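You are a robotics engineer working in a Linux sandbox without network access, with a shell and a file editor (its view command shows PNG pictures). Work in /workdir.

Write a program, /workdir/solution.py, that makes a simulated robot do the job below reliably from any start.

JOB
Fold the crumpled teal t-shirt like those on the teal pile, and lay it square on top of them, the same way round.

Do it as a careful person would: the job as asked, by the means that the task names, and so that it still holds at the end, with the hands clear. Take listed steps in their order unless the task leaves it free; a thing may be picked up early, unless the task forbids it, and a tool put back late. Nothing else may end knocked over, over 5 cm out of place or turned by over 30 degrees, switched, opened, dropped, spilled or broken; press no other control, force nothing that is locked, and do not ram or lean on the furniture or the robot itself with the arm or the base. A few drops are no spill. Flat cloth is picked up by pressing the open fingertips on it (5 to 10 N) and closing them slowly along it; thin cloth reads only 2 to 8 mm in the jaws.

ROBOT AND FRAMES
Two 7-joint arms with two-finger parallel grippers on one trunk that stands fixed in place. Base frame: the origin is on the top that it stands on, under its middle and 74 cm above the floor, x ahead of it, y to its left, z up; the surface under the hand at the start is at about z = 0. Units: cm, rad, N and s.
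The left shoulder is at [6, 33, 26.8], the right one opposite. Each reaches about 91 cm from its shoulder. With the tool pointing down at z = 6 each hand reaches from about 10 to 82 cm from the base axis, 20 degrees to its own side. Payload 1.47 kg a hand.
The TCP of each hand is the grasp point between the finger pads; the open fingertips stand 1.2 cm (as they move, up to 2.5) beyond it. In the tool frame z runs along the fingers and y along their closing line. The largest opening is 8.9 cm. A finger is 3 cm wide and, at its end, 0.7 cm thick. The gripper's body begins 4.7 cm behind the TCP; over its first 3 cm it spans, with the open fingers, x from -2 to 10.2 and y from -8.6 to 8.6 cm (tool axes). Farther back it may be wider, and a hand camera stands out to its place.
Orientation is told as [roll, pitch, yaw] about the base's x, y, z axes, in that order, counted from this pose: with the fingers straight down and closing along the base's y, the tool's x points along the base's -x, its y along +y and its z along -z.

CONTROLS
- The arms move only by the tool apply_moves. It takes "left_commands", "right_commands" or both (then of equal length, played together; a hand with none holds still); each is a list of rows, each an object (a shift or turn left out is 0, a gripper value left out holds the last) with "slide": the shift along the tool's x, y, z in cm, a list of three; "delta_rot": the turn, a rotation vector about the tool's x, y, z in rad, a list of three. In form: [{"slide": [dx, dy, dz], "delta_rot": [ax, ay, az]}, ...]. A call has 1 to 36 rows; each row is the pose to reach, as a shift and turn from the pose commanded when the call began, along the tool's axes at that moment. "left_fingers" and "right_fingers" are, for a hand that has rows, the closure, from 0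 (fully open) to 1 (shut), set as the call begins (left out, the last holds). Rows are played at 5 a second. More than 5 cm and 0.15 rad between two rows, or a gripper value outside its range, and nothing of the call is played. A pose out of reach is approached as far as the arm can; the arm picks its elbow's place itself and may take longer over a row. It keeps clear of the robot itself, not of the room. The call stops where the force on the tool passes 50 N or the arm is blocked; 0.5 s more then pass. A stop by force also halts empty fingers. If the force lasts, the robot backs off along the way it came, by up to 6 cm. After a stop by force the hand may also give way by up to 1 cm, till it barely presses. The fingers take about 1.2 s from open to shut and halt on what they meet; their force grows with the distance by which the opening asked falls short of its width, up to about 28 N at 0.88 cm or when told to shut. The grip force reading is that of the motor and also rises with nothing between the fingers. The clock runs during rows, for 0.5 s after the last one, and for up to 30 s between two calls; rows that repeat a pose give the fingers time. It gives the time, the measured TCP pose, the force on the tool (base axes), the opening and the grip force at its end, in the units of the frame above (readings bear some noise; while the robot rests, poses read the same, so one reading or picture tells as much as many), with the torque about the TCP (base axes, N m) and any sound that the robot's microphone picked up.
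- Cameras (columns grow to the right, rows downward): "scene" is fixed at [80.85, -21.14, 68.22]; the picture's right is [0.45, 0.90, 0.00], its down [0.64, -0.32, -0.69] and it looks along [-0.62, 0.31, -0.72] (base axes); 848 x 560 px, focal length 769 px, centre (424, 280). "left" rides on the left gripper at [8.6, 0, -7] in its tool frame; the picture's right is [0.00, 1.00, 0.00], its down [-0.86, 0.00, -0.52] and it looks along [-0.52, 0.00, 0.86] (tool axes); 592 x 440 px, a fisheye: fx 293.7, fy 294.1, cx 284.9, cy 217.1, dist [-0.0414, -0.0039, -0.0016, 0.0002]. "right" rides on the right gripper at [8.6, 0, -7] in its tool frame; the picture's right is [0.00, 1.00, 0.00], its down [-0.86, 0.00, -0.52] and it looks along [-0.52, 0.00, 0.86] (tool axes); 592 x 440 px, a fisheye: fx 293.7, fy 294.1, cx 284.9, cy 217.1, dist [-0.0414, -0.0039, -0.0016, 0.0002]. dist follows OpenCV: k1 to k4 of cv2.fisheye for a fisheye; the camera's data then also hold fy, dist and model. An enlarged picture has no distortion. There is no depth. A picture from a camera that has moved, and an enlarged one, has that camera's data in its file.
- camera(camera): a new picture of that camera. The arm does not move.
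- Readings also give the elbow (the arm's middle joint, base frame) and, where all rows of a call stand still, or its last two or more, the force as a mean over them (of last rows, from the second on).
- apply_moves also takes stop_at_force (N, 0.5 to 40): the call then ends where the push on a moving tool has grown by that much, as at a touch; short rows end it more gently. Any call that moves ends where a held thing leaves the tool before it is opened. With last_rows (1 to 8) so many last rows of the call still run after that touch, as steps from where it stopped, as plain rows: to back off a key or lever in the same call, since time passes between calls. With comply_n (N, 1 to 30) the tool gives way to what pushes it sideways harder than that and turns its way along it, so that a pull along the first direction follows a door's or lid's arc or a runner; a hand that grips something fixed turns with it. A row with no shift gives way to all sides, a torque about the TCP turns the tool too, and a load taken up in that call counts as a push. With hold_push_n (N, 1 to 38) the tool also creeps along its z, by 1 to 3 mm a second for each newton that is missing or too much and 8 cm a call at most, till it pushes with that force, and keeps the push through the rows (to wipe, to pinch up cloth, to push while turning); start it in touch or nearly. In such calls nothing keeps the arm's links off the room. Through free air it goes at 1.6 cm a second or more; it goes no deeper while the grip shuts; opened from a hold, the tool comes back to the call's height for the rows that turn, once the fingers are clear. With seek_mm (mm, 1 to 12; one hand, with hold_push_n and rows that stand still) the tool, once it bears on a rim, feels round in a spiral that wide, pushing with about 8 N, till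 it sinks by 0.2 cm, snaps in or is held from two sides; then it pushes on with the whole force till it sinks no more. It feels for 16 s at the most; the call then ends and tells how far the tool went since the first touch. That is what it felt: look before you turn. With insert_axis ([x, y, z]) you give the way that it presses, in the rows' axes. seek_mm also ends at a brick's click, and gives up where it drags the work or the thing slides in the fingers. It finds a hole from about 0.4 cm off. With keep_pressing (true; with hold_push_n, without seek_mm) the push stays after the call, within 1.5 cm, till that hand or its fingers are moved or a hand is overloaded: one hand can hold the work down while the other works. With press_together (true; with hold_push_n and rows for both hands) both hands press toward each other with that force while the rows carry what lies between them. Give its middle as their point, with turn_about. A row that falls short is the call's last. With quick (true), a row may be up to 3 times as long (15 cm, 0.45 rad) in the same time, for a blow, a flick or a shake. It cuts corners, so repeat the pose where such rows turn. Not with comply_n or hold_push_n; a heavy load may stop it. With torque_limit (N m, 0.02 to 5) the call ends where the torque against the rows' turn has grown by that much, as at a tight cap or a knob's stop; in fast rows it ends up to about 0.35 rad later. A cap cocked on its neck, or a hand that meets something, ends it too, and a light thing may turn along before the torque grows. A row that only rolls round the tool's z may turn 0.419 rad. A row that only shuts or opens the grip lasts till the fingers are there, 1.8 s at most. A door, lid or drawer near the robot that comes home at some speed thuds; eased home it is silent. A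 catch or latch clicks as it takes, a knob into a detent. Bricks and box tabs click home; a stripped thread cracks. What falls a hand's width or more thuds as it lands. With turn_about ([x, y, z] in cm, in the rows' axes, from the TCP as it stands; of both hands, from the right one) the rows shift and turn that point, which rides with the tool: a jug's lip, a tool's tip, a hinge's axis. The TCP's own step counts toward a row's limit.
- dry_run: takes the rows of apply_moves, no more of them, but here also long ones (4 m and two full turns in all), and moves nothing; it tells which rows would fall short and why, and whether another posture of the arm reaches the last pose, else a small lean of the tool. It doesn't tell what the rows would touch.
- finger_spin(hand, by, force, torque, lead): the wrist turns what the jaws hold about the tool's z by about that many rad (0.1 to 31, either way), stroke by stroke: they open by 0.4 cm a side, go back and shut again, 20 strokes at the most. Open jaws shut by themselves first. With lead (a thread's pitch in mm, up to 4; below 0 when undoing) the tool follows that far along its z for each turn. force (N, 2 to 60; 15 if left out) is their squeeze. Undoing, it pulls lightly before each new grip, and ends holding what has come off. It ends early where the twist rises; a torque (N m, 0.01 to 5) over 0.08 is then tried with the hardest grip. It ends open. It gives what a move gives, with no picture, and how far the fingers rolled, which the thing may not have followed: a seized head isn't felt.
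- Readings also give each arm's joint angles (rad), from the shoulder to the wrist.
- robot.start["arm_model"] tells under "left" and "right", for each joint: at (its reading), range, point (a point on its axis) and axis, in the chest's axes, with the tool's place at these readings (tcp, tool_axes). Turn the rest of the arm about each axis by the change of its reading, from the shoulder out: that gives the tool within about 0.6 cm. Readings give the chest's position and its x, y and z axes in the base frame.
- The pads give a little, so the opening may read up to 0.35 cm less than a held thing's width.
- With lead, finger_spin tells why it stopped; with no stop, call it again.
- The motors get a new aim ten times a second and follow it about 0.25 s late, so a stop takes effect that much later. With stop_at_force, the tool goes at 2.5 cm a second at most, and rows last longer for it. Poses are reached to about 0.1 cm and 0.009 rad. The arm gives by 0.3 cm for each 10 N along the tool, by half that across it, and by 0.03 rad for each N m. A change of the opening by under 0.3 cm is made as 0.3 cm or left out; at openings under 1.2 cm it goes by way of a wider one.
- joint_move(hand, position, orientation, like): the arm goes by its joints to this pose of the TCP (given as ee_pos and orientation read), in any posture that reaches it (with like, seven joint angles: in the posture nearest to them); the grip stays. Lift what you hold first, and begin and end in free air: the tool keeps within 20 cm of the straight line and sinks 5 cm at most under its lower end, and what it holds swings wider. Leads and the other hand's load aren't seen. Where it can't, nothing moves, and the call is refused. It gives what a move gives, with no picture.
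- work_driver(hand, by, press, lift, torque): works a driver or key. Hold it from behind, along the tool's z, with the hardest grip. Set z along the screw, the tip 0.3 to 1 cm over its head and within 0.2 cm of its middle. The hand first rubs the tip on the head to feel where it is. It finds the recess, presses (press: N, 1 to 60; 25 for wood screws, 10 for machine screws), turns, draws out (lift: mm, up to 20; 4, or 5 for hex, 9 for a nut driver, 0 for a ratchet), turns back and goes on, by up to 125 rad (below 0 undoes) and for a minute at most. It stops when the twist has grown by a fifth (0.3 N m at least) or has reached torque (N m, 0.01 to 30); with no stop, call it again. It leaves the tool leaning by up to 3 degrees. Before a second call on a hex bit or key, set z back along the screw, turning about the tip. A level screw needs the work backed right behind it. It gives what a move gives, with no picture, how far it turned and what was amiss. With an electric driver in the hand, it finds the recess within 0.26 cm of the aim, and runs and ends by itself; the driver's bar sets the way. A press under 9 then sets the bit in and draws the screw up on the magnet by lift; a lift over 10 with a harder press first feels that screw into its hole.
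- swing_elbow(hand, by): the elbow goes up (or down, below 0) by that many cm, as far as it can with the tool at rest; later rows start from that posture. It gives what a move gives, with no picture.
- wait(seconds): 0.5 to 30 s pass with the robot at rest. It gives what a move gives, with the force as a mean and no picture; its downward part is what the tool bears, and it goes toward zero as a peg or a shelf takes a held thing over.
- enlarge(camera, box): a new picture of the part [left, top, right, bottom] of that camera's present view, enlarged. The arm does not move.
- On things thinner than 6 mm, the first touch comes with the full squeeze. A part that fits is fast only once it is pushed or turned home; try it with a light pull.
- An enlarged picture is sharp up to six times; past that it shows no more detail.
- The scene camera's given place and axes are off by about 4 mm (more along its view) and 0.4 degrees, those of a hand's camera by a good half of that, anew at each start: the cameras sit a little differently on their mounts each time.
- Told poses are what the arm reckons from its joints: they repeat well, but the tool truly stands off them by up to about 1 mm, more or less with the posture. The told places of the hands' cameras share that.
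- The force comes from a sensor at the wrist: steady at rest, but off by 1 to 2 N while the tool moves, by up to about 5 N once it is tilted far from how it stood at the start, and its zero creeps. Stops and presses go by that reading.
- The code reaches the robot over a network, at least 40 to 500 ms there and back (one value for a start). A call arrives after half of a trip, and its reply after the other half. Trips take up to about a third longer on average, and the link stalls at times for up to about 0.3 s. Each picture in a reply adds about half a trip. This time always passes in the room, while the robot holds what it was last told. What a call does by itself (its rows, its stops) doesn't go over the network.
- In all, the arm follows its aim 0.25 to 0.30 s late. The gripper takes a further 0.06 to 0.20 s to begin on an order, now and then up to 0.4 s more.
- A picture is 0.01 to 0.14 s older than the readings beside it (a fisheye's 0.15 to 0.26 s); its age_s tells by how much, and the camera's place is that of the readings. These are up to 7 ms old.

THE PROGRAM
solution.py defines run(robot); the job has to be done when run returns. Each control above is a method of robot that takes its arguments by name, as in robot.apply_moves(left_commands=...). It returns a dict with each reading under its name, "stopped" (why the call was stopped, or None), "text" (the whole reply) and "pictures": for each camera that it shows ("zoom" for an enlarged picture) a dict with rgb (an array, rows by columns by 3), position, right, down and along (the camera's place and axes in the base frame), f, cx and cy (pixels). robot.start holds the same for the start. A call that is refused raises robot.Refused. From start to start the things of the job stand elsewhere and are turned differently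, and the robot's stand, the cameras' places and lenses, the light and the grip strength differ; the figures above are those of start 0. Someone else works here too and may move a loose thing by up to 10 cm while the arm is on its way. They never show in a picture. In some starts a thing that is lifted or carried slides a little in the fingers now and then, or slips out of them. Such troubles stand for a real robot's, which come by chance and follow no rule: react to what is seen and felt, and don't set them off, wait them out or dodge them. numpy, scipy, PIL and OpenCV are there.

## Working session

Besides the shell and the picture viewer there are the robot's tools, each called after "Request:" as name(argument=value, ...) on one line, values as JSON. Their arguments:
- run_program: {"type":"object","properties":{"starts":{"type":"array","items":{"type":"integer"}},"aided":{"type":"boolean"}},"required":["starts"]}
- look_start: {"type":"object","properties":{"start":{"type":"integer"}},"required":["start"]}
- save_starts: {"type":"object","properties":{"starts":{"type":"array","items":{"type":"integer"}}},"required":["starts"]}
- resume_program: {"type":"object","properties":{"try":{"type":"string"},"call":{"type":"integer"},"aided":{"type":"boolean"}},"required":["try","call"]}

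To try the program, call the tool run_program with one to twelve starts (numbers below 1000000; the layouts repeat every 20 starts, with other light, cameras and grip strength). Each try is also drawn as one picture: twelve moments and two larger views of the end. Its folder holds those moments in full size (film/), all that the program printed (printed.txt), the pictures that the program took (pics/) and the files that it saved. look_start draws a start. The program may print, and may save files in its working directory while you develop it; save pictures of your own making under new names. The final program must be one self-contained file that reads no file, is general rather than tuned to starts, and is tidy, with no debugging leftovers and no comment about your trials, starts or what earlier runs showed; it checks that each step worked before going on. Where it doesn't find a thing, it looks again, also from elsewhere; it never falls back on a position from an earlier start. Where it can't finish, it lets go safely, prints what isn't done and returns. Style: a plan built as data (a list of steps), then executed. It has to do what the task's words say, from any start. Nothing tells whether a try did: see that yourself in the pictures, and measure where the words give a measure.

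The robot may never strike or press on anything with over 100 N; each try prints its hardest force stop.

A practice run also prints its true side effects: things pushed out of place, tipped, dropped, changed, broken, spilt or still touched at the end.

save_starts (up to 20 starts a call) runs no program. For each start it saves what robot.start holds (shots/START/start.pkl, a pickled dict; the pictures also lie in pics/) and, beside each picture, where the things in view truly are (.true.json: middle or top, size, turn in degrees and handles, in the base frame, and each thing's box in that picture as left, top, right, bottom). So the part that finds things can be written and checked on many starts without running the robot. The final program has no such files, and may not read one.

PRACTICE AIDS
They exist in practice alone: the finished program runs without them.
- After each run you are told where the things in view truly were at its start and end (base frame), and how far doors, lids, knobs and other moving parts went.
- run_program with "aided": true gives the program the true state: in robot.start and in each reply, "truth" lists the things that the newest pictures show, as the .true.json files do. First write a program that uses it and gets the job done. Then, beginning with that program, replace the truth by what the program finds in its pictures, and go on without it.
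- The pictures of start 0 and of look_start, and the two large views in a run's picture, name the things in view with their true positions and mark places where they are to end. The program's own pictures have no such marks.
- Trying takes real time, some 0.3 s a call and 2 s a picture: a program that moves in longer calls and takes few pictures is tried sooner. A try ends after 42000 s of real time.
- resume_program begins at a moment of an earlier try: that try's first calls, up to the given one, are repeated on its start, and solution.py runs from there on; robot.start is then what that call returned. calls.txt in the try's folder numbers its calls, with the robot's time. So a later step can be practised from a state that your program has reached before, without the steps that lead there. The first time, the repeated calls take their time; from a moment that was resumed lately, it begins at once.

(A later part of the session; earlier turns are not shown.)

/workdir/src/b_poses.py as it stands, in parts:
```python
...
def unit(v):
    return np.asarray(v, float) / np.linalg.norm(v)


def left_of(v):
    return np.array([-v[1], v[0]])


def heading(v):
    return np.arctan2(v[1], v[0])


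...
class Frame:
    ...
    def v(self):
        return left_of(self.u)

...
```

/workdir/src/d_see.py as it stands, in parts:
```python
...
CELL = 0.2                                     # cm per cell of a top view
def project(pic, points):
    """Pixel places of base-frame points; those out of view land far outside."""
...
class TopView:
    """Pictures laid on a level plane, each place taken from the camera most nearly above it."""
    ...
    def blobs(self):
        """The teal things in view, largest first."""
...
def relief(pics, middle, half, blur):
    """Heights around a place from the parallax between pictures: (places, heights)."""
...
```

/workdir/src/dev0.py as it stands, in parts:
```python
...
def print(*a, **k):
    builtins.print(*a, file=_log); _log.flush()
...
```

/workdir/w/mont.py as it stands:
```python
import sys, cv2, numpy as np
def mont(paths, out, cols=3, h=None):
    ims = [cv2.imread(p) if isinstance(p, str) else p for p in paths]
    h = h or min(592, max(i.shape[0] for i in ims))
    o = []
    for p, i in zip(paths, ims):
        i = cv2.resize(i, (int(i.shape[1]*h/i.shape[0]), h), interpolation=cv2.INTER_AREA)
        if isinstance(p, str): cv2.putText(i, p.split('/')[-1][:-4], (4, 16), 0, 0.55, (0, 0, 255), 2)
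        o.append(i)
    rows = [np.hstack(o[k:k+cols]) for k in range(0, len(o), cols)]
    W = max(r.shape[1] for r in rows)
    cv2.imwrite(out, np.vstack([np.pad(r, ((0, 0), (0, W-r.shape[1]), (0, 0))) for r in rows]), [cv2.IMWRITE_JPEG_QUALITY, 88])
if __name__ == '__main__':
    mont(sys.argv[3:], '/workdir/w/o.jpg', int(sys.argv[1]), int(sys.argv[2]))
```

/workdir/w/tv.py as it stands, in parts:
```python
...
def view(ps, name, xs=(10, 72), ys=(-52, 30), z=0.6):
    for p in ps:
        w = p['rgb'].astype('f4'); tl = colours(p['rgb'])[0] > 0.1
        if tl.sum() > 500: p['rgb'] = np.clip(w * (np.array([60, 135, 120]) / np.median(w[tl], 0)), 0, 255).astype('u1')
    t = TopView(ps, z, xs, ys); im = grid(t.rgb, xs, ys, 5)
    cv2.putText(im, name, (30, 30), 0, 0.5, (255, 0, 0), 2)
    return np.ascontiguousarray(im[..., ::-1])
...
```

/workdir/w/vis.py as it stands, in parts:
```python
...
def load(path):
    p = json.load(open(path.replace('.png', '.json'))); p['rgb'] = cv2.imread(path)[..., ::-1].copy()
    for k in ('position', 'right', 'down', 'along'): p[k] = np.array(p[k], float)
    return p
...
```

```bash
cd /workdir; cat runs/011_start30/log.txt | cut -c1-260; echo; cat runs/013_start30/log.txt | cut -c1-260; echo; cat runs/016_start30/log.txt | cut -c1-260; echo; cat runs/017_start30/log.txt | cut -c1-260
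```

```text
[2s t=3.5] go l 47.8,2.4,14.0 o-0.00,0.00,1.11 F0.0,0.5,0.1 w4.01 g0.1 | r 53.4,-38.8,22.0 o-0.00,-0.00,-1.73 F0.3,0.0,-0.3 w4.41 g0.0
[9s t=4.8] go l 47.8,2.4,8.0 o0.00,0.00,1.11 F0.1,0.0,0.2 w4.01 g0.1 | r 53.4,-38.8,21.9 o-0.00,-0.00,-1.73 F0.1,0.1,-0.1 w4.41 g0.1
[54s t=7.2] close l 47.8,2.5,8.0 o-0.00,0.00,1.11 F0.0,0.0,0.0 w0.25 g27.9 | r 53.4,-38.8,21.9 o-0.00,-0.00,-1.73 F0.0,0.0,0.0 w4.41 g0.0
[120s t=9.9] go l 31.7,6.3,20.0 o-0.00,-0.00,1.11 F-0.1,0.0,-0.3 w0.25 g27.7 | r 58.5,-1.8,10.1 o-0.00,-0.01,-1.73 F0.0,-0.1,-0.1 w4.41 g0.0
   TRUTH  [[58.4, 0.7, 0.2], [53.9, 3.4, 0.2], [53.7, 0.2, 0.5], [32.6, 7.9, 18.9]] neck [41.4, -22.3, 0.8] open 0.28 top 18.9
[152s t=11.5] go l 31.7,6.2,20.0 o-0.00,0.00,1.11 F0.1,-0.1,-0.3 w0.25 g27.6 | r 58.5,1.2,2.8 o0.00,0.01,-1.73 F0.0,0.6,0.9 w4.45 g0.4
[206s t=13.9] close l 31.7,6.2,20.0 o-0.00,-0.00,1.11 F-0.1,-0.2,-0.2 w0.25 g27.9 | r 58.5,1.3,2.9 o0.00,0.01,-1.73 F-0.1,0.1,2.8 w0.32 g27.8
[306s t=18.2] go l 36.2,12.9,54.0 o0.00,0.00,1.57 F0.0,-0.5,-0.6 w0.25 g28.2 | r 36.1,-38.0,53.9 o0.00,0.00,-1.57 F0.0,0.3,-0.7 w0.29 g27.8
   span 50.9 tension 0.40
[323s t=19.2] stretch l 36.2,13.9,54.0 o0.00,0.00,1.56 F-0.1,-0.7,-0.4 w0.25 g27.5 | r 36.1,-39.0,54.0 o0.00,0.00,-1.57 F0.1,0.6,-0.7 w0.29 g27.9
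   span 52.9 tension 0.65
[338s t=20.1] stretch l 36.2,14.9,54.0 o0.00,0.00,1.56 F0.0,-1.0,-0.7 w0.25 g28.0 | r 36.1,-39.9,54.0 o0.00,0.00,-1.57 F0.1,1.1,-0.5 w0.29 g28.2
   span 54.8 tension 1.05
   TRUTH  [[36.2, -40.8, 51.6], [33.7, -45.1, 7.7], [32.5, -12.9, 0.4], [36.2, 16.9, 52.9]] neck [30.1, 7.4, 18.1] open 0.15 top 53.3
[387s t=23.1] go l 16.0,22.3,64.1 o-0.00,0.59,1.57 F-0.4,-0.3,-0.3 w0.25 g28.1 | r 15.9,-32.8,71.2 o0.07,0.70,-1.52 F0.0,0.5,-1.2 w0.29 g28.5
   TRUTH  [[16.1, -32.0, 68.9], [15.0, -35.0, 26.9], [13.1, -4.1, 0.1], [16.0, 23.3, 62.1]] neck [14.1, 19.4, 28.9] open 0.11 top 72.2
[526s t=29.2] go l 74.6,10.9,5.5 o-0.09,0.04,1.56 F-0.5,-0.7,-0.1 w0.25 g27.6 | r 67.0,-42.5,4.6 o0.00,-0.00,-1.57 F-0.1,0.4,0.0 w0.29 g27.5
   TRUTH  [[67.0, -43.3, 2.2], [23.9, -43.9, 0.2], [17.0, -0.7, 0.1], [74.7, 12.8, 4.4]] neck [42.7, 20.0, 0.2] open 0.89 top 4.4
[659s t=34.4] go l 42.6,11.2,3.9 o-0.60,0.00,1.57 F-0.5,-0.4,0.1 w0.25 g28.2 | r 47.6,-41.9,4.1 o0.59,0.00,-1.57 F0.2,0.0,0.1 w0.29 g27.4
[698s t=36.4] open l 42.6,11.3,3.9 o-0.60,0.00,1.57 F-0.4,-0.4,-0.1 w3.12 g0.1 | r 47.6,-41.9,4.1 o0.59,0.00,-1.57 F0.1,0.0,0.2 w3.08 g0.0
[728s t=38.1] back l 40.2,11.2,13.2 o-0.61,-0.00,1.57 F-0.5,-0.3,-0.1 w3.12 g0.0 | r 45.3,-41.9,13.4 o0.60,-0.00,-1.57 F-0.1,0.0,0.1 w3.08 g0.1
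[731s t=40.8] look l 47.9,11.8,32.3 o-0.07,0.19,0.35 F-0.3,-0.2,-0.2 w8.87 g0.1 | r 48.8,-31.4,31.8 o0.09,0.18,-0.38 F0.2,0.1,0.0 w8.83 g0.0 right hand out of reach, approached as far as the arm can: row 10 (row 10: joint 6 at its end (1 is at the shoulder); s
   TRUTH  [[46.7, -42.5, 1.8], [24.1, -44.2, 0.2], [17.0, -0.7, 0.1], [42.2, 12.1, 3.8]] neck [42.6, 20.2, 0.2] open 0.68 top 4.6
[735s t=42.6] look l 46.4,12.9,33.7 o-0.05,0.23,0.26 F0.1,-0.2,-0.1 w8.87 g0.0 | r 48.0,-30.7,32.4 o0.07,0.19,-0.34 F0.1,-0.2,0.0 w8.83 g0.0 right hand out of reach, approached as far as the arm can: row 1 (row 1: joint 5, 6 at its end (1 is at the shoulder); 

    J [ 1.14 -0.26 -0.53  2.7  -1.32  0.48  0.18] [ 0.4  -0.1  -0.95  2.53 -2.16 -0.26  0.1 ]
[2s t=39.5] go l 40.3,11.2,13.2 o-0.61,-0.00,1.57 F-0.5,-0.3,-0.2 w3.12 g0.1 | r 45.2,-41.8,24.9 o0.60,-0.00,-1.57 F0.2,0.1,-0.1 w3.08 g0.0
[5s t=44.8] jm l 40.3,11.2,13.2 o-0.61,-0.00,1.57 F-0.4,-0.3,-0.2 w3.12 g0.0 | r 45.3,-41.9,25.0 o0.00,0.01,-1.57 F0.3,0.0,0.1 w3.08 g0.1
    J [ 1.14 -0.26 -0.53  2.7  -1.32  0.48  0.19] [ 0.27 -0.26 -0.46  2.22 -0.12  1.16 -1.69]
[13s t=47.5] go l 19.0,7.0,2.8 o0.01,0.00,1.57 F0.0,-0.4,0.4 w4.45 g0.0 | r 24.8,-42.2,2.8 o-0.01,-0.00,-1.58 F0.0,0.0,0.3 w4.48 g0.0
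[49s t=50.4] close l 18.9,7.0,2.9 o0.00,0.00,1.58 F0.6,-0.5,1.1 w0.51 g27.7 | r 24.9,-42.3,2.8 o-0.00,-0.00,-1.58 F0.4,0.0,1.1 w0.29 g27.5
[96s t=53.8] go l 37.3,6.9,3.5 o0.50,-0.00,1.57 F0.1,-0.3,0.4 w0.51 g27.5 | r 36.3,-42.3,3.6 o-0.50,-0.00,-1.57 F0.1,0.0,0.0 w0.29 g27.5
[121s t=55.8] open l 37.2,6.9,3.6 o0.50,-0.00,1.57 F0.2,-0.1,0.1 w3.12 g0.1 | r 36.2,-42.3,3.7 o-0.50,-0.00,-1.57 F0.2,0.0,0.3 w3.08 g0.0
[134s t=57.1] back l 39.1,6.9,13.1 o0.50,-0.00,1.57 F0.1,-0.5,0.0 w3.12 g0.1 | r 38.1,-42.3,13.2 o-0.50,-0.00,-1.57 F0.3,0.0,0.1 w3.08 g0.0
[140s t=59.4] look l 46.1,10.0,38.0 o0.00,0.35,1.57 F-0.4,0.0,-0.2 w8.87 g0.1 | r 46.1,-38.0,38.0 o-0.00,0.35,-1.58 F0.1,-0.1,0.0 w8.87 g0.1
    J [ 1.49 -0.33 -0.94  1.87  0.03  1.29 -1.03] [ 0.26 -0.2  -0.51  1.82  0.24  1.59 -1.81]
   TRUTH  [[46.3, -42.5, 1.8], [35.6, -44.1, 1.4], [32.0, 4.7, 1.8], [40.5, 11.9, 3.9]] neck [40.9, 20.5, 0.2] open 0.54 top 4.8
[143s t=61.2] look l 38.0,10.0,38.0 o-0.00,0.35,1.56 F-0.4,0.0,0.0 w8.87 g0.0 | r 38.0,-38.1,38.0 o0.00,0.35,-1.56 F0.0,-0.1,-0.1 w8.87 g0.1
[65.6, 31, 5] 0.8 63.2 right hand would fall short: row 2 (row 2: the arm would meet the other arm; short by 23.6 cm and 0.157 rad; another posture of the arm reaches the last pose)
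[65.6, 31, 5] 0.8 63.2 right hand would fall short: row 2 (row 2: the arm would meet the other arm; short by 23.6 cm and 0.157 rad; another posture of the arm reaches the last pose)
[65.6, 31, 5] 0.8 63.2 right hand would fall short: row 2 (row 2: the arm would meet the other arm; short by 23.2 cm and 0.192 rad; another posture of the arm reaches the last pose)
[65.6, 31, 5] 1.0 61.9 every row is in reach
[65.6, 31, 5] 1.0 61.9 every row is in reach
[65.6, 31, 5] 1.0 61.9 right hand would fall short: row 2 (row 2: joint 1 at its end (1 is at the shoulder); short by 10.4 cm and 0.07 rad; another posture of the arm reaches the last pose)
[65.6, 31, 5] 1.2 62.3 every row is in reach
[65.6, 31, 5] 1.2 62.3 every row is in reach
[65.6, 31, 5] 1.2 62.3 right hand would fall short: row 2 (row 2: joint 1 at its end (1 is at the shoulder); short by 8.3 cm and 0.052 rad; another posture of the arm reaches the last pose)
[65.6, 31, 39] 1.2 61.2 right hand would fall short: row 2 (row 2: the arm would meet the other arm; short by 22.0 cm and 0.192 rad; no clear posture reaches the last pose from here)
[65.6, 31, 39] 1.2 61.2 right hand would fall short: row 2 (row 2: the arm would meet the other arm; short by 22.0 cm and 0.192 rad; no clear posture reaches the last pose from here)
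[65.6, 31, 39] 1.2 61.2 right hand would fall short: row 2 (row 2: the arm would meet the other arm; short by 21.7 cm and 0.244 rad; no clear posture reaches the last pose from here)
[65.6, 31, 39] 1.5 60.1 right hand would fall short: row 2 (row 2: the arm would meet the other arm; short by 11.2 cm and 0.105 rad; no clear posture reaches the last pose from here)
[65.6, 31, 39] 1.5 60.1 right hand would fall short: row 2 (row 2: the arm would meet the other arm; short by 11.2 cm and 0.105 rad; no clear posture reaches the last pose from here)
[65.6, 31, 39] 1.5 60.1 right hand would fall short: row 2 (row 2: the arm would meet the other arm; short by 11.5 cm and 0.14 rad; no clear posture reaches the last pose from here)
[62, 36, 39] 1.5 61.5 right hand would fall short: row 2 (row 2: the arm would meet the other arm; short by 15.8 cm and 0.122 rad; no clear posture reaches the last pose from here)
[62, 36, 39] 1.5 61.5 right hand would fall short: row 2 (row 2: the arm would meet the other arm; short by 16.8 cm and 0.14 rad; no clear posture reaches the last pose from here)
[62, 36, 39] 1.5 61.5 right hand would fall short: row 2 (row 2: the arm would meet the other arm; short by 15.8 cm and 0.175 rad; no clear posture reaches the last pose from here)
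[65.6, 36, 39] 1.5 63.8 right hand would fall short: row 2 (row 2: the arm would meet the other arm; short by 16.9 cm and 0.122 rad; no clear posture reaches the last pose from here)
[65.6, 36, 39] 1.5 63.8 right hand would fall short: row 2 (row 2: the arm would meet the other arm; short by 16.9 cm and 0.14 rad; no clear posture reaches the last pose from here)
[65.6, 36, 39] 1.5 63.8 right hand would fall short: row 2 (row 2: the arm would meet the other arm; short by 16.9 cm and 0.175 rad; no clear posture reaches the last pose from here)

    J [ 1.38 -0.6  -0.67  2.1  -0.11  1.29 -0.81] [ 0.21 -0.49 -0.45  2.05  0.14  1.61 -1.76]
[2s t=65.1] go l 31.0,-34.4,14.1 o-0.14,0.39,1.55 F0.0,0.1,0.6 w4.48 g0.1 | r 55.3,-42.0,12.0 o0.00,-0.00,-1.58 F-0.2,0.2,0.4 w4.45 g0.0
    J [ 1.5   0.71 -0.37  1.49  0.42  0.6  -0.6 ] [ 0.21  0.26 -0.4   2.07  0.13  0.84 -1.84]
[7s t=66.9] go l 30.2,-41.5,3.3 o-0.23,0.39,1.54 F-0.4,-0.1,2.4 w3.95 g0.1 | r 55.6,-41.8,2.7 o-0.10,0.00,-1.57 F-0.2,0.0,2.8 w3.95 g0.3
[50s t=69.4] close l 30.2,-41.4,3.2 o-0.23,0.38,1.55 F1.0,0.2,2.4 w0.32 g27.8 | r 55.7,-41.8,3.0 o-0.10,0.00,-1.57 F-1.1,-0.1,7.3 w0.47 g28.0
    J [ 1.5   1.14 -0.38  1.07  0.35  0.56 -0.4 ] [ 0.18  0.51 -0.37  2.    0.24  0.78 -1.91]
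[169s t=76.1] go l 31.2,12.8,5.7 o-0.00,0.30,1.56 F-0.3,0.0,0.4 w0.32 g27.6 | r 54.6,12.1,5.4 o0.00,0.00,-1.57 F-0.2,-0.2,0.9 w0.47 g28.2
    J [ 1.47 -0.33 -1.01  2.91 -0.04  0.28 -1.07] [ 0.72  0.86  0.04  1.27 -0.04  1.   -0.81]
[202s t=78.1] open l 31.2,12.8,5.7 o-0.00,0.30,1.56 F-0.7,-0.1,0.2 w3.12 g0.1 | r 54.7,12.1,5.4 o-0.00,0.00,-1.57 F0.1,-0.1,0.3 w3.04 g0.0
[231s t=80.3] back l 31.2,14.0,15.5 o0.00,0.30,1.57 F-0.4,0.0,-0.1 w3.12 g0.0 | r 54.7,12.1,15.3 o-0.00,-0.00,-1.57 F-0.1,0.0,-0.1 w3.08 g0.0
[233s t=83.2] look l 46.0,15.9,38.0 o0.00,0.35,1.58 F-0.6,0.1,0.0 w8.83 g0.0 | r 45.9,-22.0,38.1 o0.00,0.35,-1.57 F0.0,0.2,-0.3 w8.87 g0.0
    J [ 1.34 -0.42 -0.89  1.91 -0.01  1.34 -1.09] [ 0.32 -0.27 -0.21  1.92  0.29  1.44 -1.48]
   TRUTH  [[48.0, 16.3, 6.0], [35.7, 11.6, 5.5], [32.5, 4.9, 0.9], [40.0, 12.4, 1.1]] neck [40.9, 20.6, 0.2] open 0.26 top 6.4
[237s t=85.9] look l 38.0,16.1,38.0 o-0.01,0.35,1.56 F-0.2,0.1,0.0 w8.83 g0.0 | r 38.0,-21.9,38.0 o-0.00,0.35,-1.57 F0.2,0.0,-0.2 w8.87 g0.0

    J [ 1.22 -0.68 -0.64  2.14 -0.12  1.35 -0.92] [ 0.35 -0.53 -0.18  2.14  0.26  1.46 -1.41]
[3s t=90.8] go l 29.7,-8.7,12.2 o0.00,-0.00,-3.14 F-0.3,0.0,-0.1 w5.32 g0.1 | r 55.2,-8.4,11.9 o0.00,-0.00,3.14 F0.4,-0.2,0.2 w5.28 g0.0
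    J [ 1.12  0.17 -0.06  2.15  0.02  0.82  1.04] [ 0.47  0.39 -0.01  1.86  0.    0.9   0.46]
[29s t=93.1] go l 29.6,-9.2,3.0 o-0.25,0.00,3.14 F0.1,0.3,1.1 w5.36 g0.9 | r 55.4,-8.8,3.1 o-0.25,0.00,-3.14 F0.1,0.1,0.1 w5.6 g0.0
[109s t=96.3] close l 29.7,-9.3,3.3 o-0.25,0.00,3.14 F0.3,1.5,7.2 w0.91 g27.8 | r 55.5,-8.7,3.4 o-0.25,0.01,-3.14 F-0.6,1.2,5.1 w0.87 g24.6
    J [ 1.22  0.5  -0.12  1.95 -0.07  0.92  1.15] [0.29 0.5  0.12 2.01 0.34 0.56 0.11]
[234s t=102.2] go l 33.9,27.4,43.9 o0.00,0.00,1.90 F-0.2,-0.4,-0.8 w0.8 g27.8 | r 42.2,2.8,44.1 o0.01,0.01,1.90 F0.1,0.5,-0.6 w0.72 g21.1
    J [ 1.28 -0.77 -0.56  1.91 -0.4   1.9  -0.51] [ 0.84  0.22 -0.08  1.14  0.02  1.79  2.01]
   TRUTH  [[42.3, 6.4, 10.1], [35.3, 28.3, 11.5], [36.1, 26.5, 25.5], [38.0, 18.1, 19.1]] neck [35.4, 17.8, 10.3] open 0.07 top 44.3
[305s t=106.0] go l 27.2,57.8,43.4 o0.00,0.00,1.57 F-0.1,-0.6,-0.6 w0.76 g27.8 | r 26.7,31.2,43.3 o-0.15,-0.42,1.60 F0.1,0.4,-0.9 w0.72 g19.6
    J [ 1.2  -1.26 -0.6   1.73 -0.9   2.39 -1.32] [ 1.23  0.42  0.05  1.06 -0.03  1.22  2.84]
   TRUTH  [[25.9, 36.6, 10.6], [28.3, 57.3, 10.9], [28.7, 55.8, 24.4], [28.8, 45.5, 18.2]] neck [24.3, 47.4, 10.1] open 0.07 top 43.9
[425s t=111.9] go l 62.3,57.6,9.2 o0.00,0.00,1.57 F-0.6,-1.0,0.5 w0.76 g28.5 | r 60.8,30.7,7.1 o-1.27,-0.84,2.20 F-0.5,0.9,-0.2 w0.65 g18.5 right hand out of reach, approached as far as the arm can: row 25 (row 25: the arm is stretched; short by 0.4 cm and 0.0
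    J [ 1.9  -1.55 -1.4   1.46 -1.57  1.74 -1.35] [ 0.87  1.46 -0.    0.96  0.02 -0.65  2.42]
   TRUTH  [[36.1, 36.1, 4.5], [39.0, 57.4, 5.1], [46.8, 56.5, 4.8], [42.9, 45.4, 4.6]] neck [33.6, 46.7, 4.1] open 0.26 top 10.1
[468s t=113.9] open l 62.3,57.6,9.3 o0.00,0.00,1.57 F-0.1,-0.1,0.0 w3.08 g0.1 | r 60.8,30.7,7.2 o-1.28,-0.84,2.21 F0.3,-0.5,0.4 w3.15 g0.0 stops so far: 1, the hardest at 50 N
[496s t=115.4] back l 62.3,57.6,19.3 o0.00,0.00,1.57 F-0.3,-0.1,-0.1 w3.08 g0.0 | r 58.2,27.7,13.9 o-1.28,-0.84,2.20 F0.1,-0.2,-0.1 w3.15 g0.1 stops so far: 1, the hardest at 50 N
[500s t=118.7] go l 62.3,57.7,19.2 o0.00,0.00,1.57 F-0.2,-0.2,-0.1 w3.08 g0.1 | r 45.0,-5.0,31.8 o-1.28,-0.84,2.21 F-0.1,-0.3,-0.2 w3.15 g0.0 stops so far: 1, the hardest at 50 N
[501s t=119.6] go l 62.3,57.7,19.2 o0.00,0.00,1.57 F-0.2,-0.1,-0.1 w3.08 g0.1 | r 45.0,-5.0,31.8 o-1.28,-0.84,2.21 F-0.1,-0.3,-0.2 w3.15 g0.0 stops so far: 1, the hardest at 50 N
[504s t=124.6] jm l 62.3,57.7,19.2 o0.00,0.00,1.57 F-0.3,-0.2,-0.1 w3.08 g0.0 | r 45.1,-5.0,31.8 o0.00,-0.00,-1.57 F0.1,0.0,0.1 w3.15 g0.0 stops so far: 1, the hardest at 50 N
    J [ 1.96 -1.41 -1.3   1.33 -1.47  1.87 -1.39] [ 0.7   0.   -0.08  1.78 -0.    1.36 -0.95]
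[506s t=126.7] go l 51.0,51.0,38.1 o-0.00,0.35,1.57 F-0.4,0.2,0.0 w8.87 g0.2 | r 45.1,-5.0,31.8 o0.01,-0.00,-1.57 F0.0,-0.1,0.2 w3.15 g0.0 stops so far: 1, the hardest at 50 N
[508s t=128.3] go l 43.0,50.9,37.9 o0.01,0.35,1.57 F-0.5,0.0,0.1 w8.87 g0.0 | r 45.1,-5.0,31.8 o0.01,-0.00,-1.57 F0.2,0.0,0.0 w3.15 g0.1 stops so far: 1, the hardest at 50 N
   TRUTH  [[36.1, 36.1, 4.5], [38.9, 57.4, 4.8], [46.7, 56.5, 4.8], [42.9, 45.5, 4.5]] neck [33.6, 46.6, 4.1] open 0.29 top 8.5
```

```bash
cd /workdir; for r in 011_start30 013_start30 016_start30 017_start30; do echo "=== $r"; awk '/^def run/,0' runs/$r/solution.py; done; cat runs/018_start20/log.txt | cut -c1-250; cat shots/0/pics/*scene.true.json | head -c 2500
```

```text
=== 011_start30
def run(robot):
    b = Bot(robot); V = START // 20
    where, tau = [("end", 0), ("end", 0.15), ("mid", 0), ("mid", 0.15), ("mid2", 0), ("arm", 0)][V]
    heap_hang(b, where)
    span = np.linalg.norm(b.pos("left") - b.pos("right")) - 1
    out = {"end": 8, "mid": 5, "mid2": 3, "arm": 0}[where]
    xc = 46; yh = -42; fl = xc + 13.5
    FR = np.array([xc + 21, yh]); FL = np.array([xc + 21 + out, yh + np.sqrt(span ** 2 - out ** 2)])
    m = np.array([np.cos(tau), -np.sin(tau)]); dh = (FR - FL) @ m + out * 0
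    def at(Fp, h):
        p = P(Fp - m * h * 1.05, max(h, 1.5)); p[0] = max(p[0], 16); return p
    L = lambda p, a=0, f=0: tip("left", p, lean(lean(L90, [0, -1], a), [1, 0], f)); R = lambda p, a=0, f=0: tip("right", p, lean(lean(R90, [0, 1], a), [1, 0], f))
    e = span * np.sin(tau) * 0.9
    hs = [62, 50, 38, 25, 12]
    lw = [L(at(FL, h), min(0.6, max(0, h - 35) / 45)) for h in hs]
    rw = [R(at(FR, h + e - out * (1 - h / 62)), min(0.7, max(0, h + e - 35) / 45)) for h in hs]
    b.go({"left": lw[:1], "right": rw[:1]}, hold=3); show(b); b.cam("scene")
    b.go({"left": lw[1:] + [L(P(FL, 3))], "right": rw[1:] + [R(P(FR, 2))]}); show(b); b.cam("scene")
    aR = FR[0] - (fl - 1.5); aL = FL[0] - fl
    lw, rw = [], []
    for th in np.linspace(0, np.pi, 7)[1:]:
        lw.append(L([fl + aL * np.cos(th), FL[1], 2 + 0.8 * aL * np.sin(th)], 0, 0.6 * th / np.pi))
        rw.append(R([fl - 1.5 + aR * np.cos(th), FR[1], 2 + 0.8 * aR * np.sin(th)], 0, 0.6 * th / np.pi))
    b.go({"left": lw, "right": rw}, step=3); b.cam("scene")
    release(b, HANDS); look(b)
=== 013_start30
def run(robot):
    b = Bot(robot); joints(b)
    for h in HANDS: unflip(b, h)
    al, ar = [19.0, 7], [25.0, -42.3]
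    grab2(b, {"left": (al, L90), "right": (ar, R90)}); b.cam("scene")
    b.go({"left": arc("left", al, [2 * 27.5 - al[0], al[1]], L90, 0, -0.5), "right": arc("right", ar, [2 * 30.0 - ar[0], ar[1]], R90, 0, -0.5)}, {"left": 1.0, "right": 1.0}, step=3); b.cam("scene")
    release(b, HANDS); look2(b, 42); b.cam("scene")
    for p, a in (([65.6, 31, 5], 0.8), ([65.6, 31, 5], 1.0), ([65.6, 31, 5], 1.2), ([65.6, 31, 39], 1.2), ([65.6, 31, 39], 1.5), ([62, 36, 39], 1.5), ([65.6, 36, 39], 1.5)):
        for R in (R90, rpy(0, 0, -0.7), rpy(0, 0, 0.8)):
            R = lean(R, np.array(p) - SHOULDER["right"], a); q = np.array(p) - 2.5 * R[:, 2]
            r = robot.dry_run(right_commands=b.rows("right", [(np.array([45, 0, 38.]), lean(R, np.array(p) - SHOULDER["right"], -0.3)), (q, R)]))
            print(p, a, round(stretch_of("right", q, R), 1), r["text"][:300])
=== 016_start30
def run(robot):
    b = Bot(robot); joints(b)
    al, ar = np.array([30.8, -42.3]), np.array([55.3, -41.8])
    b.go({"left": [([34, -5, 25], L90), (P(al + [0, 8], 14), reachable("left", P(al, 3), L90))], "right": [([55, -42, 25], R90), (P(ar, 12), R90)]}, {"left": 0.5, "right": 0.5}); joints(b)
    if "out of reach" in b.last["text"]: return
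    grab3(b, {"left": edge_pose("left", al, [1, 0], np.pi / 2, tilt=0.1), "right": edge_pose("right", ar, [-1, 0], -np.pi / 2, tilt=0.1)}); joints(b); b.cam("scene"); b.cam("left"); b.cam("right")
    if min(b.last[h + "_gripper_width"] for h in HANDS) < 0.1: return
    ye = 12.0
    b.go({"left": arc("left", al, [31, ye], L90, 0, -0.3, z1=3.5, rise=0.75, n=8), "right": arc("right", ar, [55, ye], R90, 0, 0, z1=3.5, rise=0.75, n=8)}, {"left": 1.0, "right": 1.0}, step=4); joints(b); b.cam("scene")
    release(b, HANDS); look2(b, 42, 16, -22); b.cam("scene")
=== 017_start30
def run(robot):
    b = Bot(robot); joints(b)
    al, ar = np.array([29.7, -8.6]), np.array([55.3, -8.3])
    b.go({"left": [([34, 10, 25], Yaw(2.3)), (P(al, 12), Yaw(np.pi))], "right": [([55, -20, 25], Yaw(-2.3)), (P(ar, 12), Yaw(np.pi))]}, {"left": 0.4, "right": 0.4}); joints(b)
    grab3(b, {"left": edge_pose("left", al, [0, 1], np.pi, 5.5, 0.25, 0.1), "right": edge_pose("right", ar, [0, 1], np.pi, 5.5, 0.25, 0.1)}, 5.5); joints(b); b.cam("scene"); b.cam("left"); b.cam("right")
    if min(b.last[h + "_gripper_width"] for h in HANDS) < 0.1: return
    half = 12.8; c = (al + ar) / 2; pp = pairpose
    go2(b, [pp(c + [0, 2], np.pi, half, 10), pp(c + [0, 14], np.pi, half, 28), pp(c + [0, 20], 2.8, half, 40), pp([38, 15], 1.9, half, 42)], fingers={"left": 1.0, "right": 1.0}, hold=3); joints(b); show(b); b.cam("scene")
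    go2(b, [pp([31, 32], 1.7, half, 42), pp([27, 45], np.pi / 2, half, 41)], hold=5); joints(b); show(b); b.cam("scene")
    go2(b, [pp([x, 45], np.pi / 2, half, h) for x, h in ((29, 37), (35, 32), (45, 23), (55, 14), (60, 9), (63, 6))], step=3); joints(b); show(b); b.cam("scene")
    release(b, HANDS)
    pile_look(b)
#1 t=3 apply 45.0,39.7,38.1 o-0.00,0.35,1.57 F-0.1,-0.1,-0.1 w8.88 g0 j0.1,1.6,-1.8 | 45.0,-19.7,38.0 o0.00,0.35,-1.57 F0.3,-0.4,-0.2 w8.88 g0 j0.2,1.4,-1.3
   TRUTH  [[60.3, 6.1, 0.2], [56.1, 9.0, 0.2], [55.6, 5.8, 0.5], [50.9, 10.1, 6.8]] neck [44.0, -20.5, 0.8] open 0.26 top 8.9 pile ([47.0, 45.0, 2.9], 91.0)
#4 t=5 apply 43.0,50.5,37.9 o0.00,0.35,1.59 F-0.1,0.0,0.2 w8.88 g0 j0.1,1.7,-2.0 | 47.5,-13.7,38.0 o0.00,0.34,-1.55 F0.2,-0.3,-0.3 w8.88 g0 j0.3,1.4,-1.3
#7 t=6 apply 50.9,50.7,38.0 o0.00,0.35,1.59 F0.0,0.1,0.0 w8.88 g0 j0.6,1.9,-2.3 | 47.5,-13.7,38.0 o0.00,0.34,-1.55 F0.2,-0.7,-0.3 w8.88 g0 j0.3,1.4,-1.3
#9 t=9 apply 53.9,15.8,38.2 o-0.00,0.35,1.59 F0.2,-0.1,-0.1 w8.88 g0 j0.4,1.4,-1.4 | 48.0,-41.7,38.0 o-0.00,0.35,-1.55 F0.2,-0.3,0.4 w8.88 g0 j0.2,1.6,-1.9
#12 t=11 apply 55.8,15.9,25.9 o-0.00,0.35,1.59 F0.0,-0.1,0.1 w8.88 g0 j0.5,1.2,-1.6 | 48.0,-41.6,38.0 o-0.00,0.35,-1.55 F0.2,-0.3,0.4 w8.88 g0 j0.2,1.6,-1.9
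#15 t=12 apply 50.7,17.7,26.1 o-0.01,0.35,1.59 F0.4,-0.1,-0.1 w8.88 g0 j0.3,1.1,-1.5 | 48.0,-41.6,38.0 o-0.00,0.35,-1.55 F0.1,-0.5,0.1 w8.88 g0 j0.2,1.6,-1.9
#18 t=13 apply 45.8,15.7,26.0 o0.01,0.35,1.59 F0.2,-0.1,0.1 w8.88 g0 j0.1,1.0,-1.3 | 48.0,-41.6,38.0 o-0.00,0.35,-1.55 F0.3,-0.4,0.2 w8.88 g0 j0.2,1.6,-1.9
   TRUTH  [[60.3, 6.1, 0.2], [56.1, 9.0, 0.2], [55.6, 5.8, 0.5], [50.9, 10.1, 6.8]] neck [44.0, -20.5, 0.8] open 0.26 top 8.9 pile ([47.0, 45.0, 2.9], 91.0)
{"time_s": 0.0, "things": [{"name": "teal t-shirt", "centre": [47.2, 4.0, 2.0], "corners": [[39.0, -19.0, 2.1], [48.1, -24.1, 0.8], [59.2, 25.9, 0.7], [51.1, 24.6, 1.9]], "top_z": 8.9, "own_corners": [[60.3, 6.1, 0.2], [56.1, 9.0, 0.2], [55.6, 5.8, 0.5], [50.9, 10.1, 6.8]], "lies_open": 0.26, "neck": [44.0, -20.5, 0.8], "box": [215, 341, 751, 560]}, {"name": "folded teal t-shirt", "centre": [47.0, 45.0, 2.9], "size": [28.6, 37.2, 2.0], "yaw": 91.0, "tilt": 0, "foot_top_z": [2.0, 3.9], "box": [636, 187, 848, 459]}, {"name": "folded teal t-shirt", "centre": [46.4, 45.7, 0.9], "size": [28.6, 37.2, 2.0], "yaw": 89.0, "tilt": 0, "foot_top_z": [-0.4, 2.2], "box": [641, 263, 848, 470]}]}
```

```bash
cd /workdir; ls runs/018_start20 runs/018_start20/pics shots | head -80; python3 w/mont.py 2 420 start0/pics/000_scene.png runs/017_start30/film/$(ls runs/017_start30/film | tail -1)
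```

```text
runs/018_start20:
calls.txt
cuff.pkl
film
film.png
heap.pkl
log.txt
pics
pile.pkl
printed.txt
solution.py
survey.pkl
truth.pkl

runs/018_start20/pics:
000_left.json
000_left.png
000_right.json
000_right.png
000_scene.json
000_scene.png
002_left.json
002_left.png
003_right.json
003_right.png
005_left.json
005_left.png
007_right.json
007_right.png
009_left.json
009_left.png
011_left.json
011_left.png
012_right.json
012_right.png
015_left.json
015_left.png
016_zoom.json
016_zoom.png
018_left.json
018_left.png
019_zoom.json
019_zoom.png
021_left.json
021_left.png
022_zoom.json
022_zoom.png

shots:
0
1
10
11
12
13
14
15
16
17
18
19
2
3
4
5
6
7
8
9
```

View /workdir/w/o.jpg

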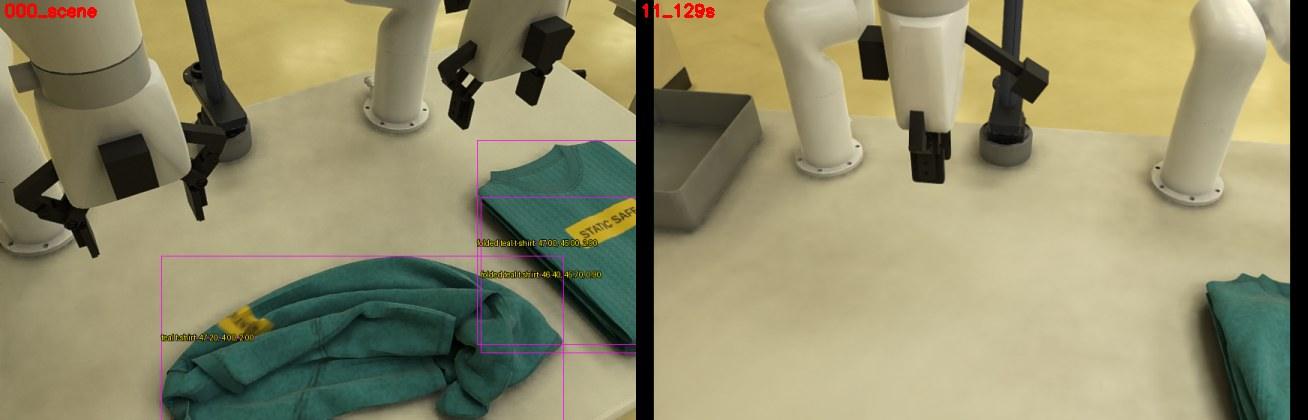

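```bash
cd /workdir; cat > w/base.py <<'EOF'
import sys, glob, pickle, os
sys.path.insert(0, '/workdir/w')
for f in sorted(glob.glob('/workdir/src/[a-z]_*.py')): exec(compile(open(f).read(), f, 'exec'))
from mont import mont
def pk(run, name): return pickle.load(open(f'/workdir/runs/{run}/{name}.pkl', 'rb'))
class Canvas:
    def __init__(s, view, lo, hi, k=1):
        i0, j0 = ((np.array(lo) - view.LOW) / CELL).astype(int); i1, j1 = ((np.array(hi) - view.LOW) / CELL).astype(int)
        s.lo = view.LOW + np.array([i0, j0]) * CELL; s.k = k / CELL
        s.im = cv2.resize(np.ascontiguousarray(view.rgb[i0:i1, j0:j1, ::-1]), None, fx=k, fy=k)
    def px(s, p): return tuple(int(round(x)) for x in ((np.array(p)[:2] - s.lo) * s.k)[::-1])
    def dot(s, p, c=(0, 0, 255), m=0): cv2.drawMarker(s.im, s.px(p), c, m, 8, 1)
    def line(s, pts, c=(255, 255, 255), closed=True): cv2.polylines(s.im, [np.array([s.px(p) for p in pts], 'i4')], closed, c, 1)
    def text(s, t, y=14): cv2.putText(s.im, t, (3, y), 0, 0.45, (0, 0, 255), 1)
EOF
cat > w/t1.py <<'EOF'
exec(open('/workdir/w/base.py').read())
import time
ims=[]
for r in sorted(glob.glob('runs/018_*')):
    r=os.path.basename(r)
    if r.endswith('21'): continue
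    tr=pk(r,'truth'); t=tr['teal t-shirt'][0]; p=tr['folded teal t-shirt'][True]
    t0=time.time(); v=TopView(pk(r,'survey'),2); bl=v.blobs(); dt=time.time()-t0
    c=Canvas(v,(15,-50),(100,70))
    print(r, round(dt,1), p['centre'], [(b.middle.round(0).tolist(), round(b.area), round(b.fill,2), round(b.print_area), bool(b.whole)) for b in bl])
    for b in bl: c.line(b.outline)
    c.dot(t['own_corners'][0]); c.dot(t['own_corners'][3],(255,0,0)); c.dot(t['neck'],(255,0,255)); c.text(r)
    ims.append(c.im)
mont(ims,'w/o.jpg',4,290)
EOF
python3 w/t1.py
```

```text
018_start20 0.2 [47.0, 45.0, 2.9] [([47.0, 45.0], 882, np.float64(0.89), 69, False), ([48.0, 2.0], 820, np.float64(0.68), 13, True)]
018_start22 0.2 [47.0, 45.0, 2.9] [([47.0, 45.0], 881, np.float64(0.89), 68, False), ([49.0, -0.0], 814, np.float64(0.69), 13, True)]
018_start23 0.2 [47.0, 45.0, 2.9] [([47.0, 45.0], 883, np.float64(0.88), 69, False), ([52.0, -6.0], 827, np.float64(0.69), 13, True)]
018_start24 0.2 [47.0, 50.0, 2.9] [([47.0, 50.0], 854, np.float64(0.86), 67, False), ([48.0, 1.0], 842, np.float64(0.68), 14, True)]
018_start25 0.2 [58.0, 33.9, 2.9] [([59.0, 33.0], 931, np.float64(0.93), 69, False), ([25.0, -5.0], 853, np.float64(0.72), 14, True)]
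018_start26 0.2 [47.0, 45.0, 2.9] [([47.0, 45.0], 875, np.float64(0.88), 70, False), ([51.0, -5.0], 823, np.float64(0.7), 13, True)]
018_start27 0.2 [47.0, 35.0, 2.9] [([48.0, 35.0], 957, np.float64(0.92), 71, False), ([50.0, -11.0], 827, np.float64(0.69), 12, True)]
018_start28 0.2 [42.0, 49.9, 2.9] [([44.0, 50.0], 878, np.float64(0.87), 68, False), ([44.0, 4.0], 822, np.float64(0.69), 13, True)]
018_start29 0.1 [47.0, 45.0, 2.9] [([47.0, 45.0], 881, np.float64(0.89), 67, False), ([48.0, -2.0], 841, np.float64(0.7), 13, True)]
018_start31 0.2 [42.0, 44.9, 2.9] [([44.0, 45.0], 880, np.float64(0.89), 69, False), ([45.0, 1.0], 840, np.float64(0.69), 13, True)]
018_start32 0.2 [37.0, 44.9, 2.9] [([40.0, 44.0], 847, np.float64(0.85), 68, False), ([44.0, -3.0], 834, np.float64(0.7), 13, True)]
```

View /workdir/w/o.jpg

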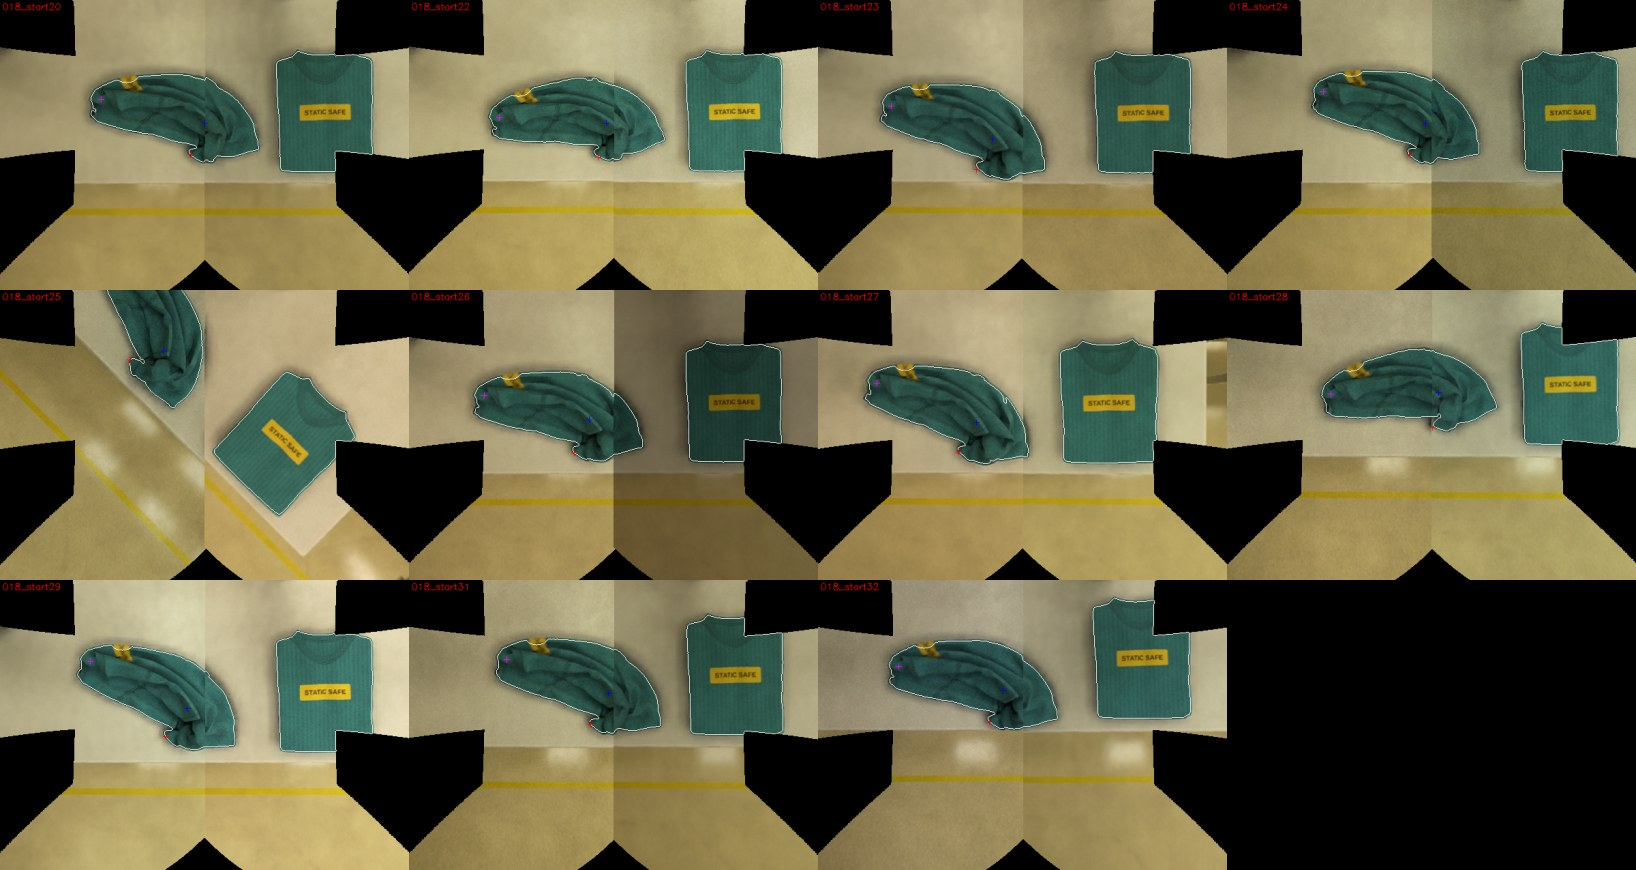

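```bash
cd /workdir; cat > w/t1.py <<'EOF'
exec(open('/workdir/w/base.py').read())
import time
ims=[]
for r in sorted(glob.glob('runs/018_*')):
    r=os.path.basename(r)
    if r.endswith('21'): continue
    tr=pk(r,'truth'); t=tr['teal t-shirt'][0]; p=tr['folded teal t-shirt'][True]
    ps=pk(r,'pile'); ps=[ps[0],ps[2]]
    c0=np.array(p['centre'][:2])
    xy,h=relief(ps,c0,7,1.5)
    v=TopView(ps,3.2); b=min(v.blobs(),key=lambda b:np.linalg.norm(b.middle-c0))
    e=b.box[1:3]-b.box[:2]
    print(r,'z %.2f'%np.median(h),b.whole,(b.box.mean(0)-c0).round(1),np.linalg.norm(e,axis=1).round(1),'ang %.1f'%(np.degrees(heading(e[0]))%90), p['yaw']%90, 'print',(b.print.mean(0)-c0).round(1), round(b.fill,2))
    cuff=np.array(t['own_corners'][3]); ps=pk(r,'cuff')
    t0=time.time(); xy,h=relief(ps,cuff[:2],8,0.35); dt=time.time()-t0
    im=cv2.remap(ps[1]['rgb'],*project(ps[1],np.dstack([xy,h*0+7])),cv2.INTER_CUBIC)[...,::-1]
    hm=cv2.applyColorMap(np.clip((h-2)/7*255,0,255).astype('u1'),cv2.COLORMAP_TURBO)
    im=np.ascontiguousarray(np.clip(im*1.5,0,255).astype('u1'))
    ax=unit((cuff-t['neck'])[:2]); g=cuff[:2]-1.9*ax+0.6*left_of(ax)
    o=cv2.resize(np.hstack([im,hm]),None,fx=2,fy=2)
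    for k in (0,256):
        for q,col in ((cuff,(0,0,255)),(g,(255,255,255))):
            px=((q[:2]-xy[0,0])*16)[::-1]; cv2.drawMarker(o,(int(px[0])+k,int(px[1])),col,0,8)
    ims.append(o)
print(dt, ps[0]['rgb'].shape, ps[0].keys())
mont(ims,'w/o.jpg',3,256)
EOF
python3 w/t1.py
```

```text
018_start20 z 3.20 True [ 0.3 -0.1] [35.  27.8] ang 0.0 1.0 print [0.7 0. ] 0.93
018_start22 z 2.80 True [0.2 0.1] [35.2 27.8] ang 0.0 1.0 print [0.5 0. ] 0.93
018_start23 z 3.20 True [ 0.5 -0.1] [35.  27.8] ang 0.0 1.0 print [0.9 0. ] 0.93
018_start24 z 2.80 True [0.3 0.3] [35.  27.8] ang 0.0 1.0 print [0.8 0.3] 0.92
018_start25 z 3.40 False [ 0.8 -0.2] [34.8 27.6] ang 47.0 46.0 print [ 0.8 -0.7] 0.91
018_start26 z 3.40 True [0.3 0. ] [35.  27.6] ang 0.0 1.0 print [0.7 0.1] 0.93
018_start27 z 4.00 False [0.4 0.2] [35.2 28. ] ang 0.0 1.0 print [0.8 0.3] 0.93
018_start28 z 3.60 True [0.2 0.2] [35.2 27.8] ang 0.0 1.0 print [0.6 0.3] 0.94
018_start29 z 2.80 True [ 0.3 -0. ] [27.6 35. ] ang 0.0 1.0 print [0.7 0.1] 0.93
018_start31 z 3.00 True [0.3 0.5] [35.  27.6] ang 0.0 1.0 print [0.7 0.6] 0.93
018_start32 z 3.20 True [ 0.6 -0. ] [27.8 35.1] ang 1.0 1.0 print [ 1.  -0.1] 0.93
0.14620018005371094 (592, 592, 3) dict_keys(['position', 'right', 'down', 'along', 'f', 'cx', 'cy', 'age_s', 'rgb'])
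```

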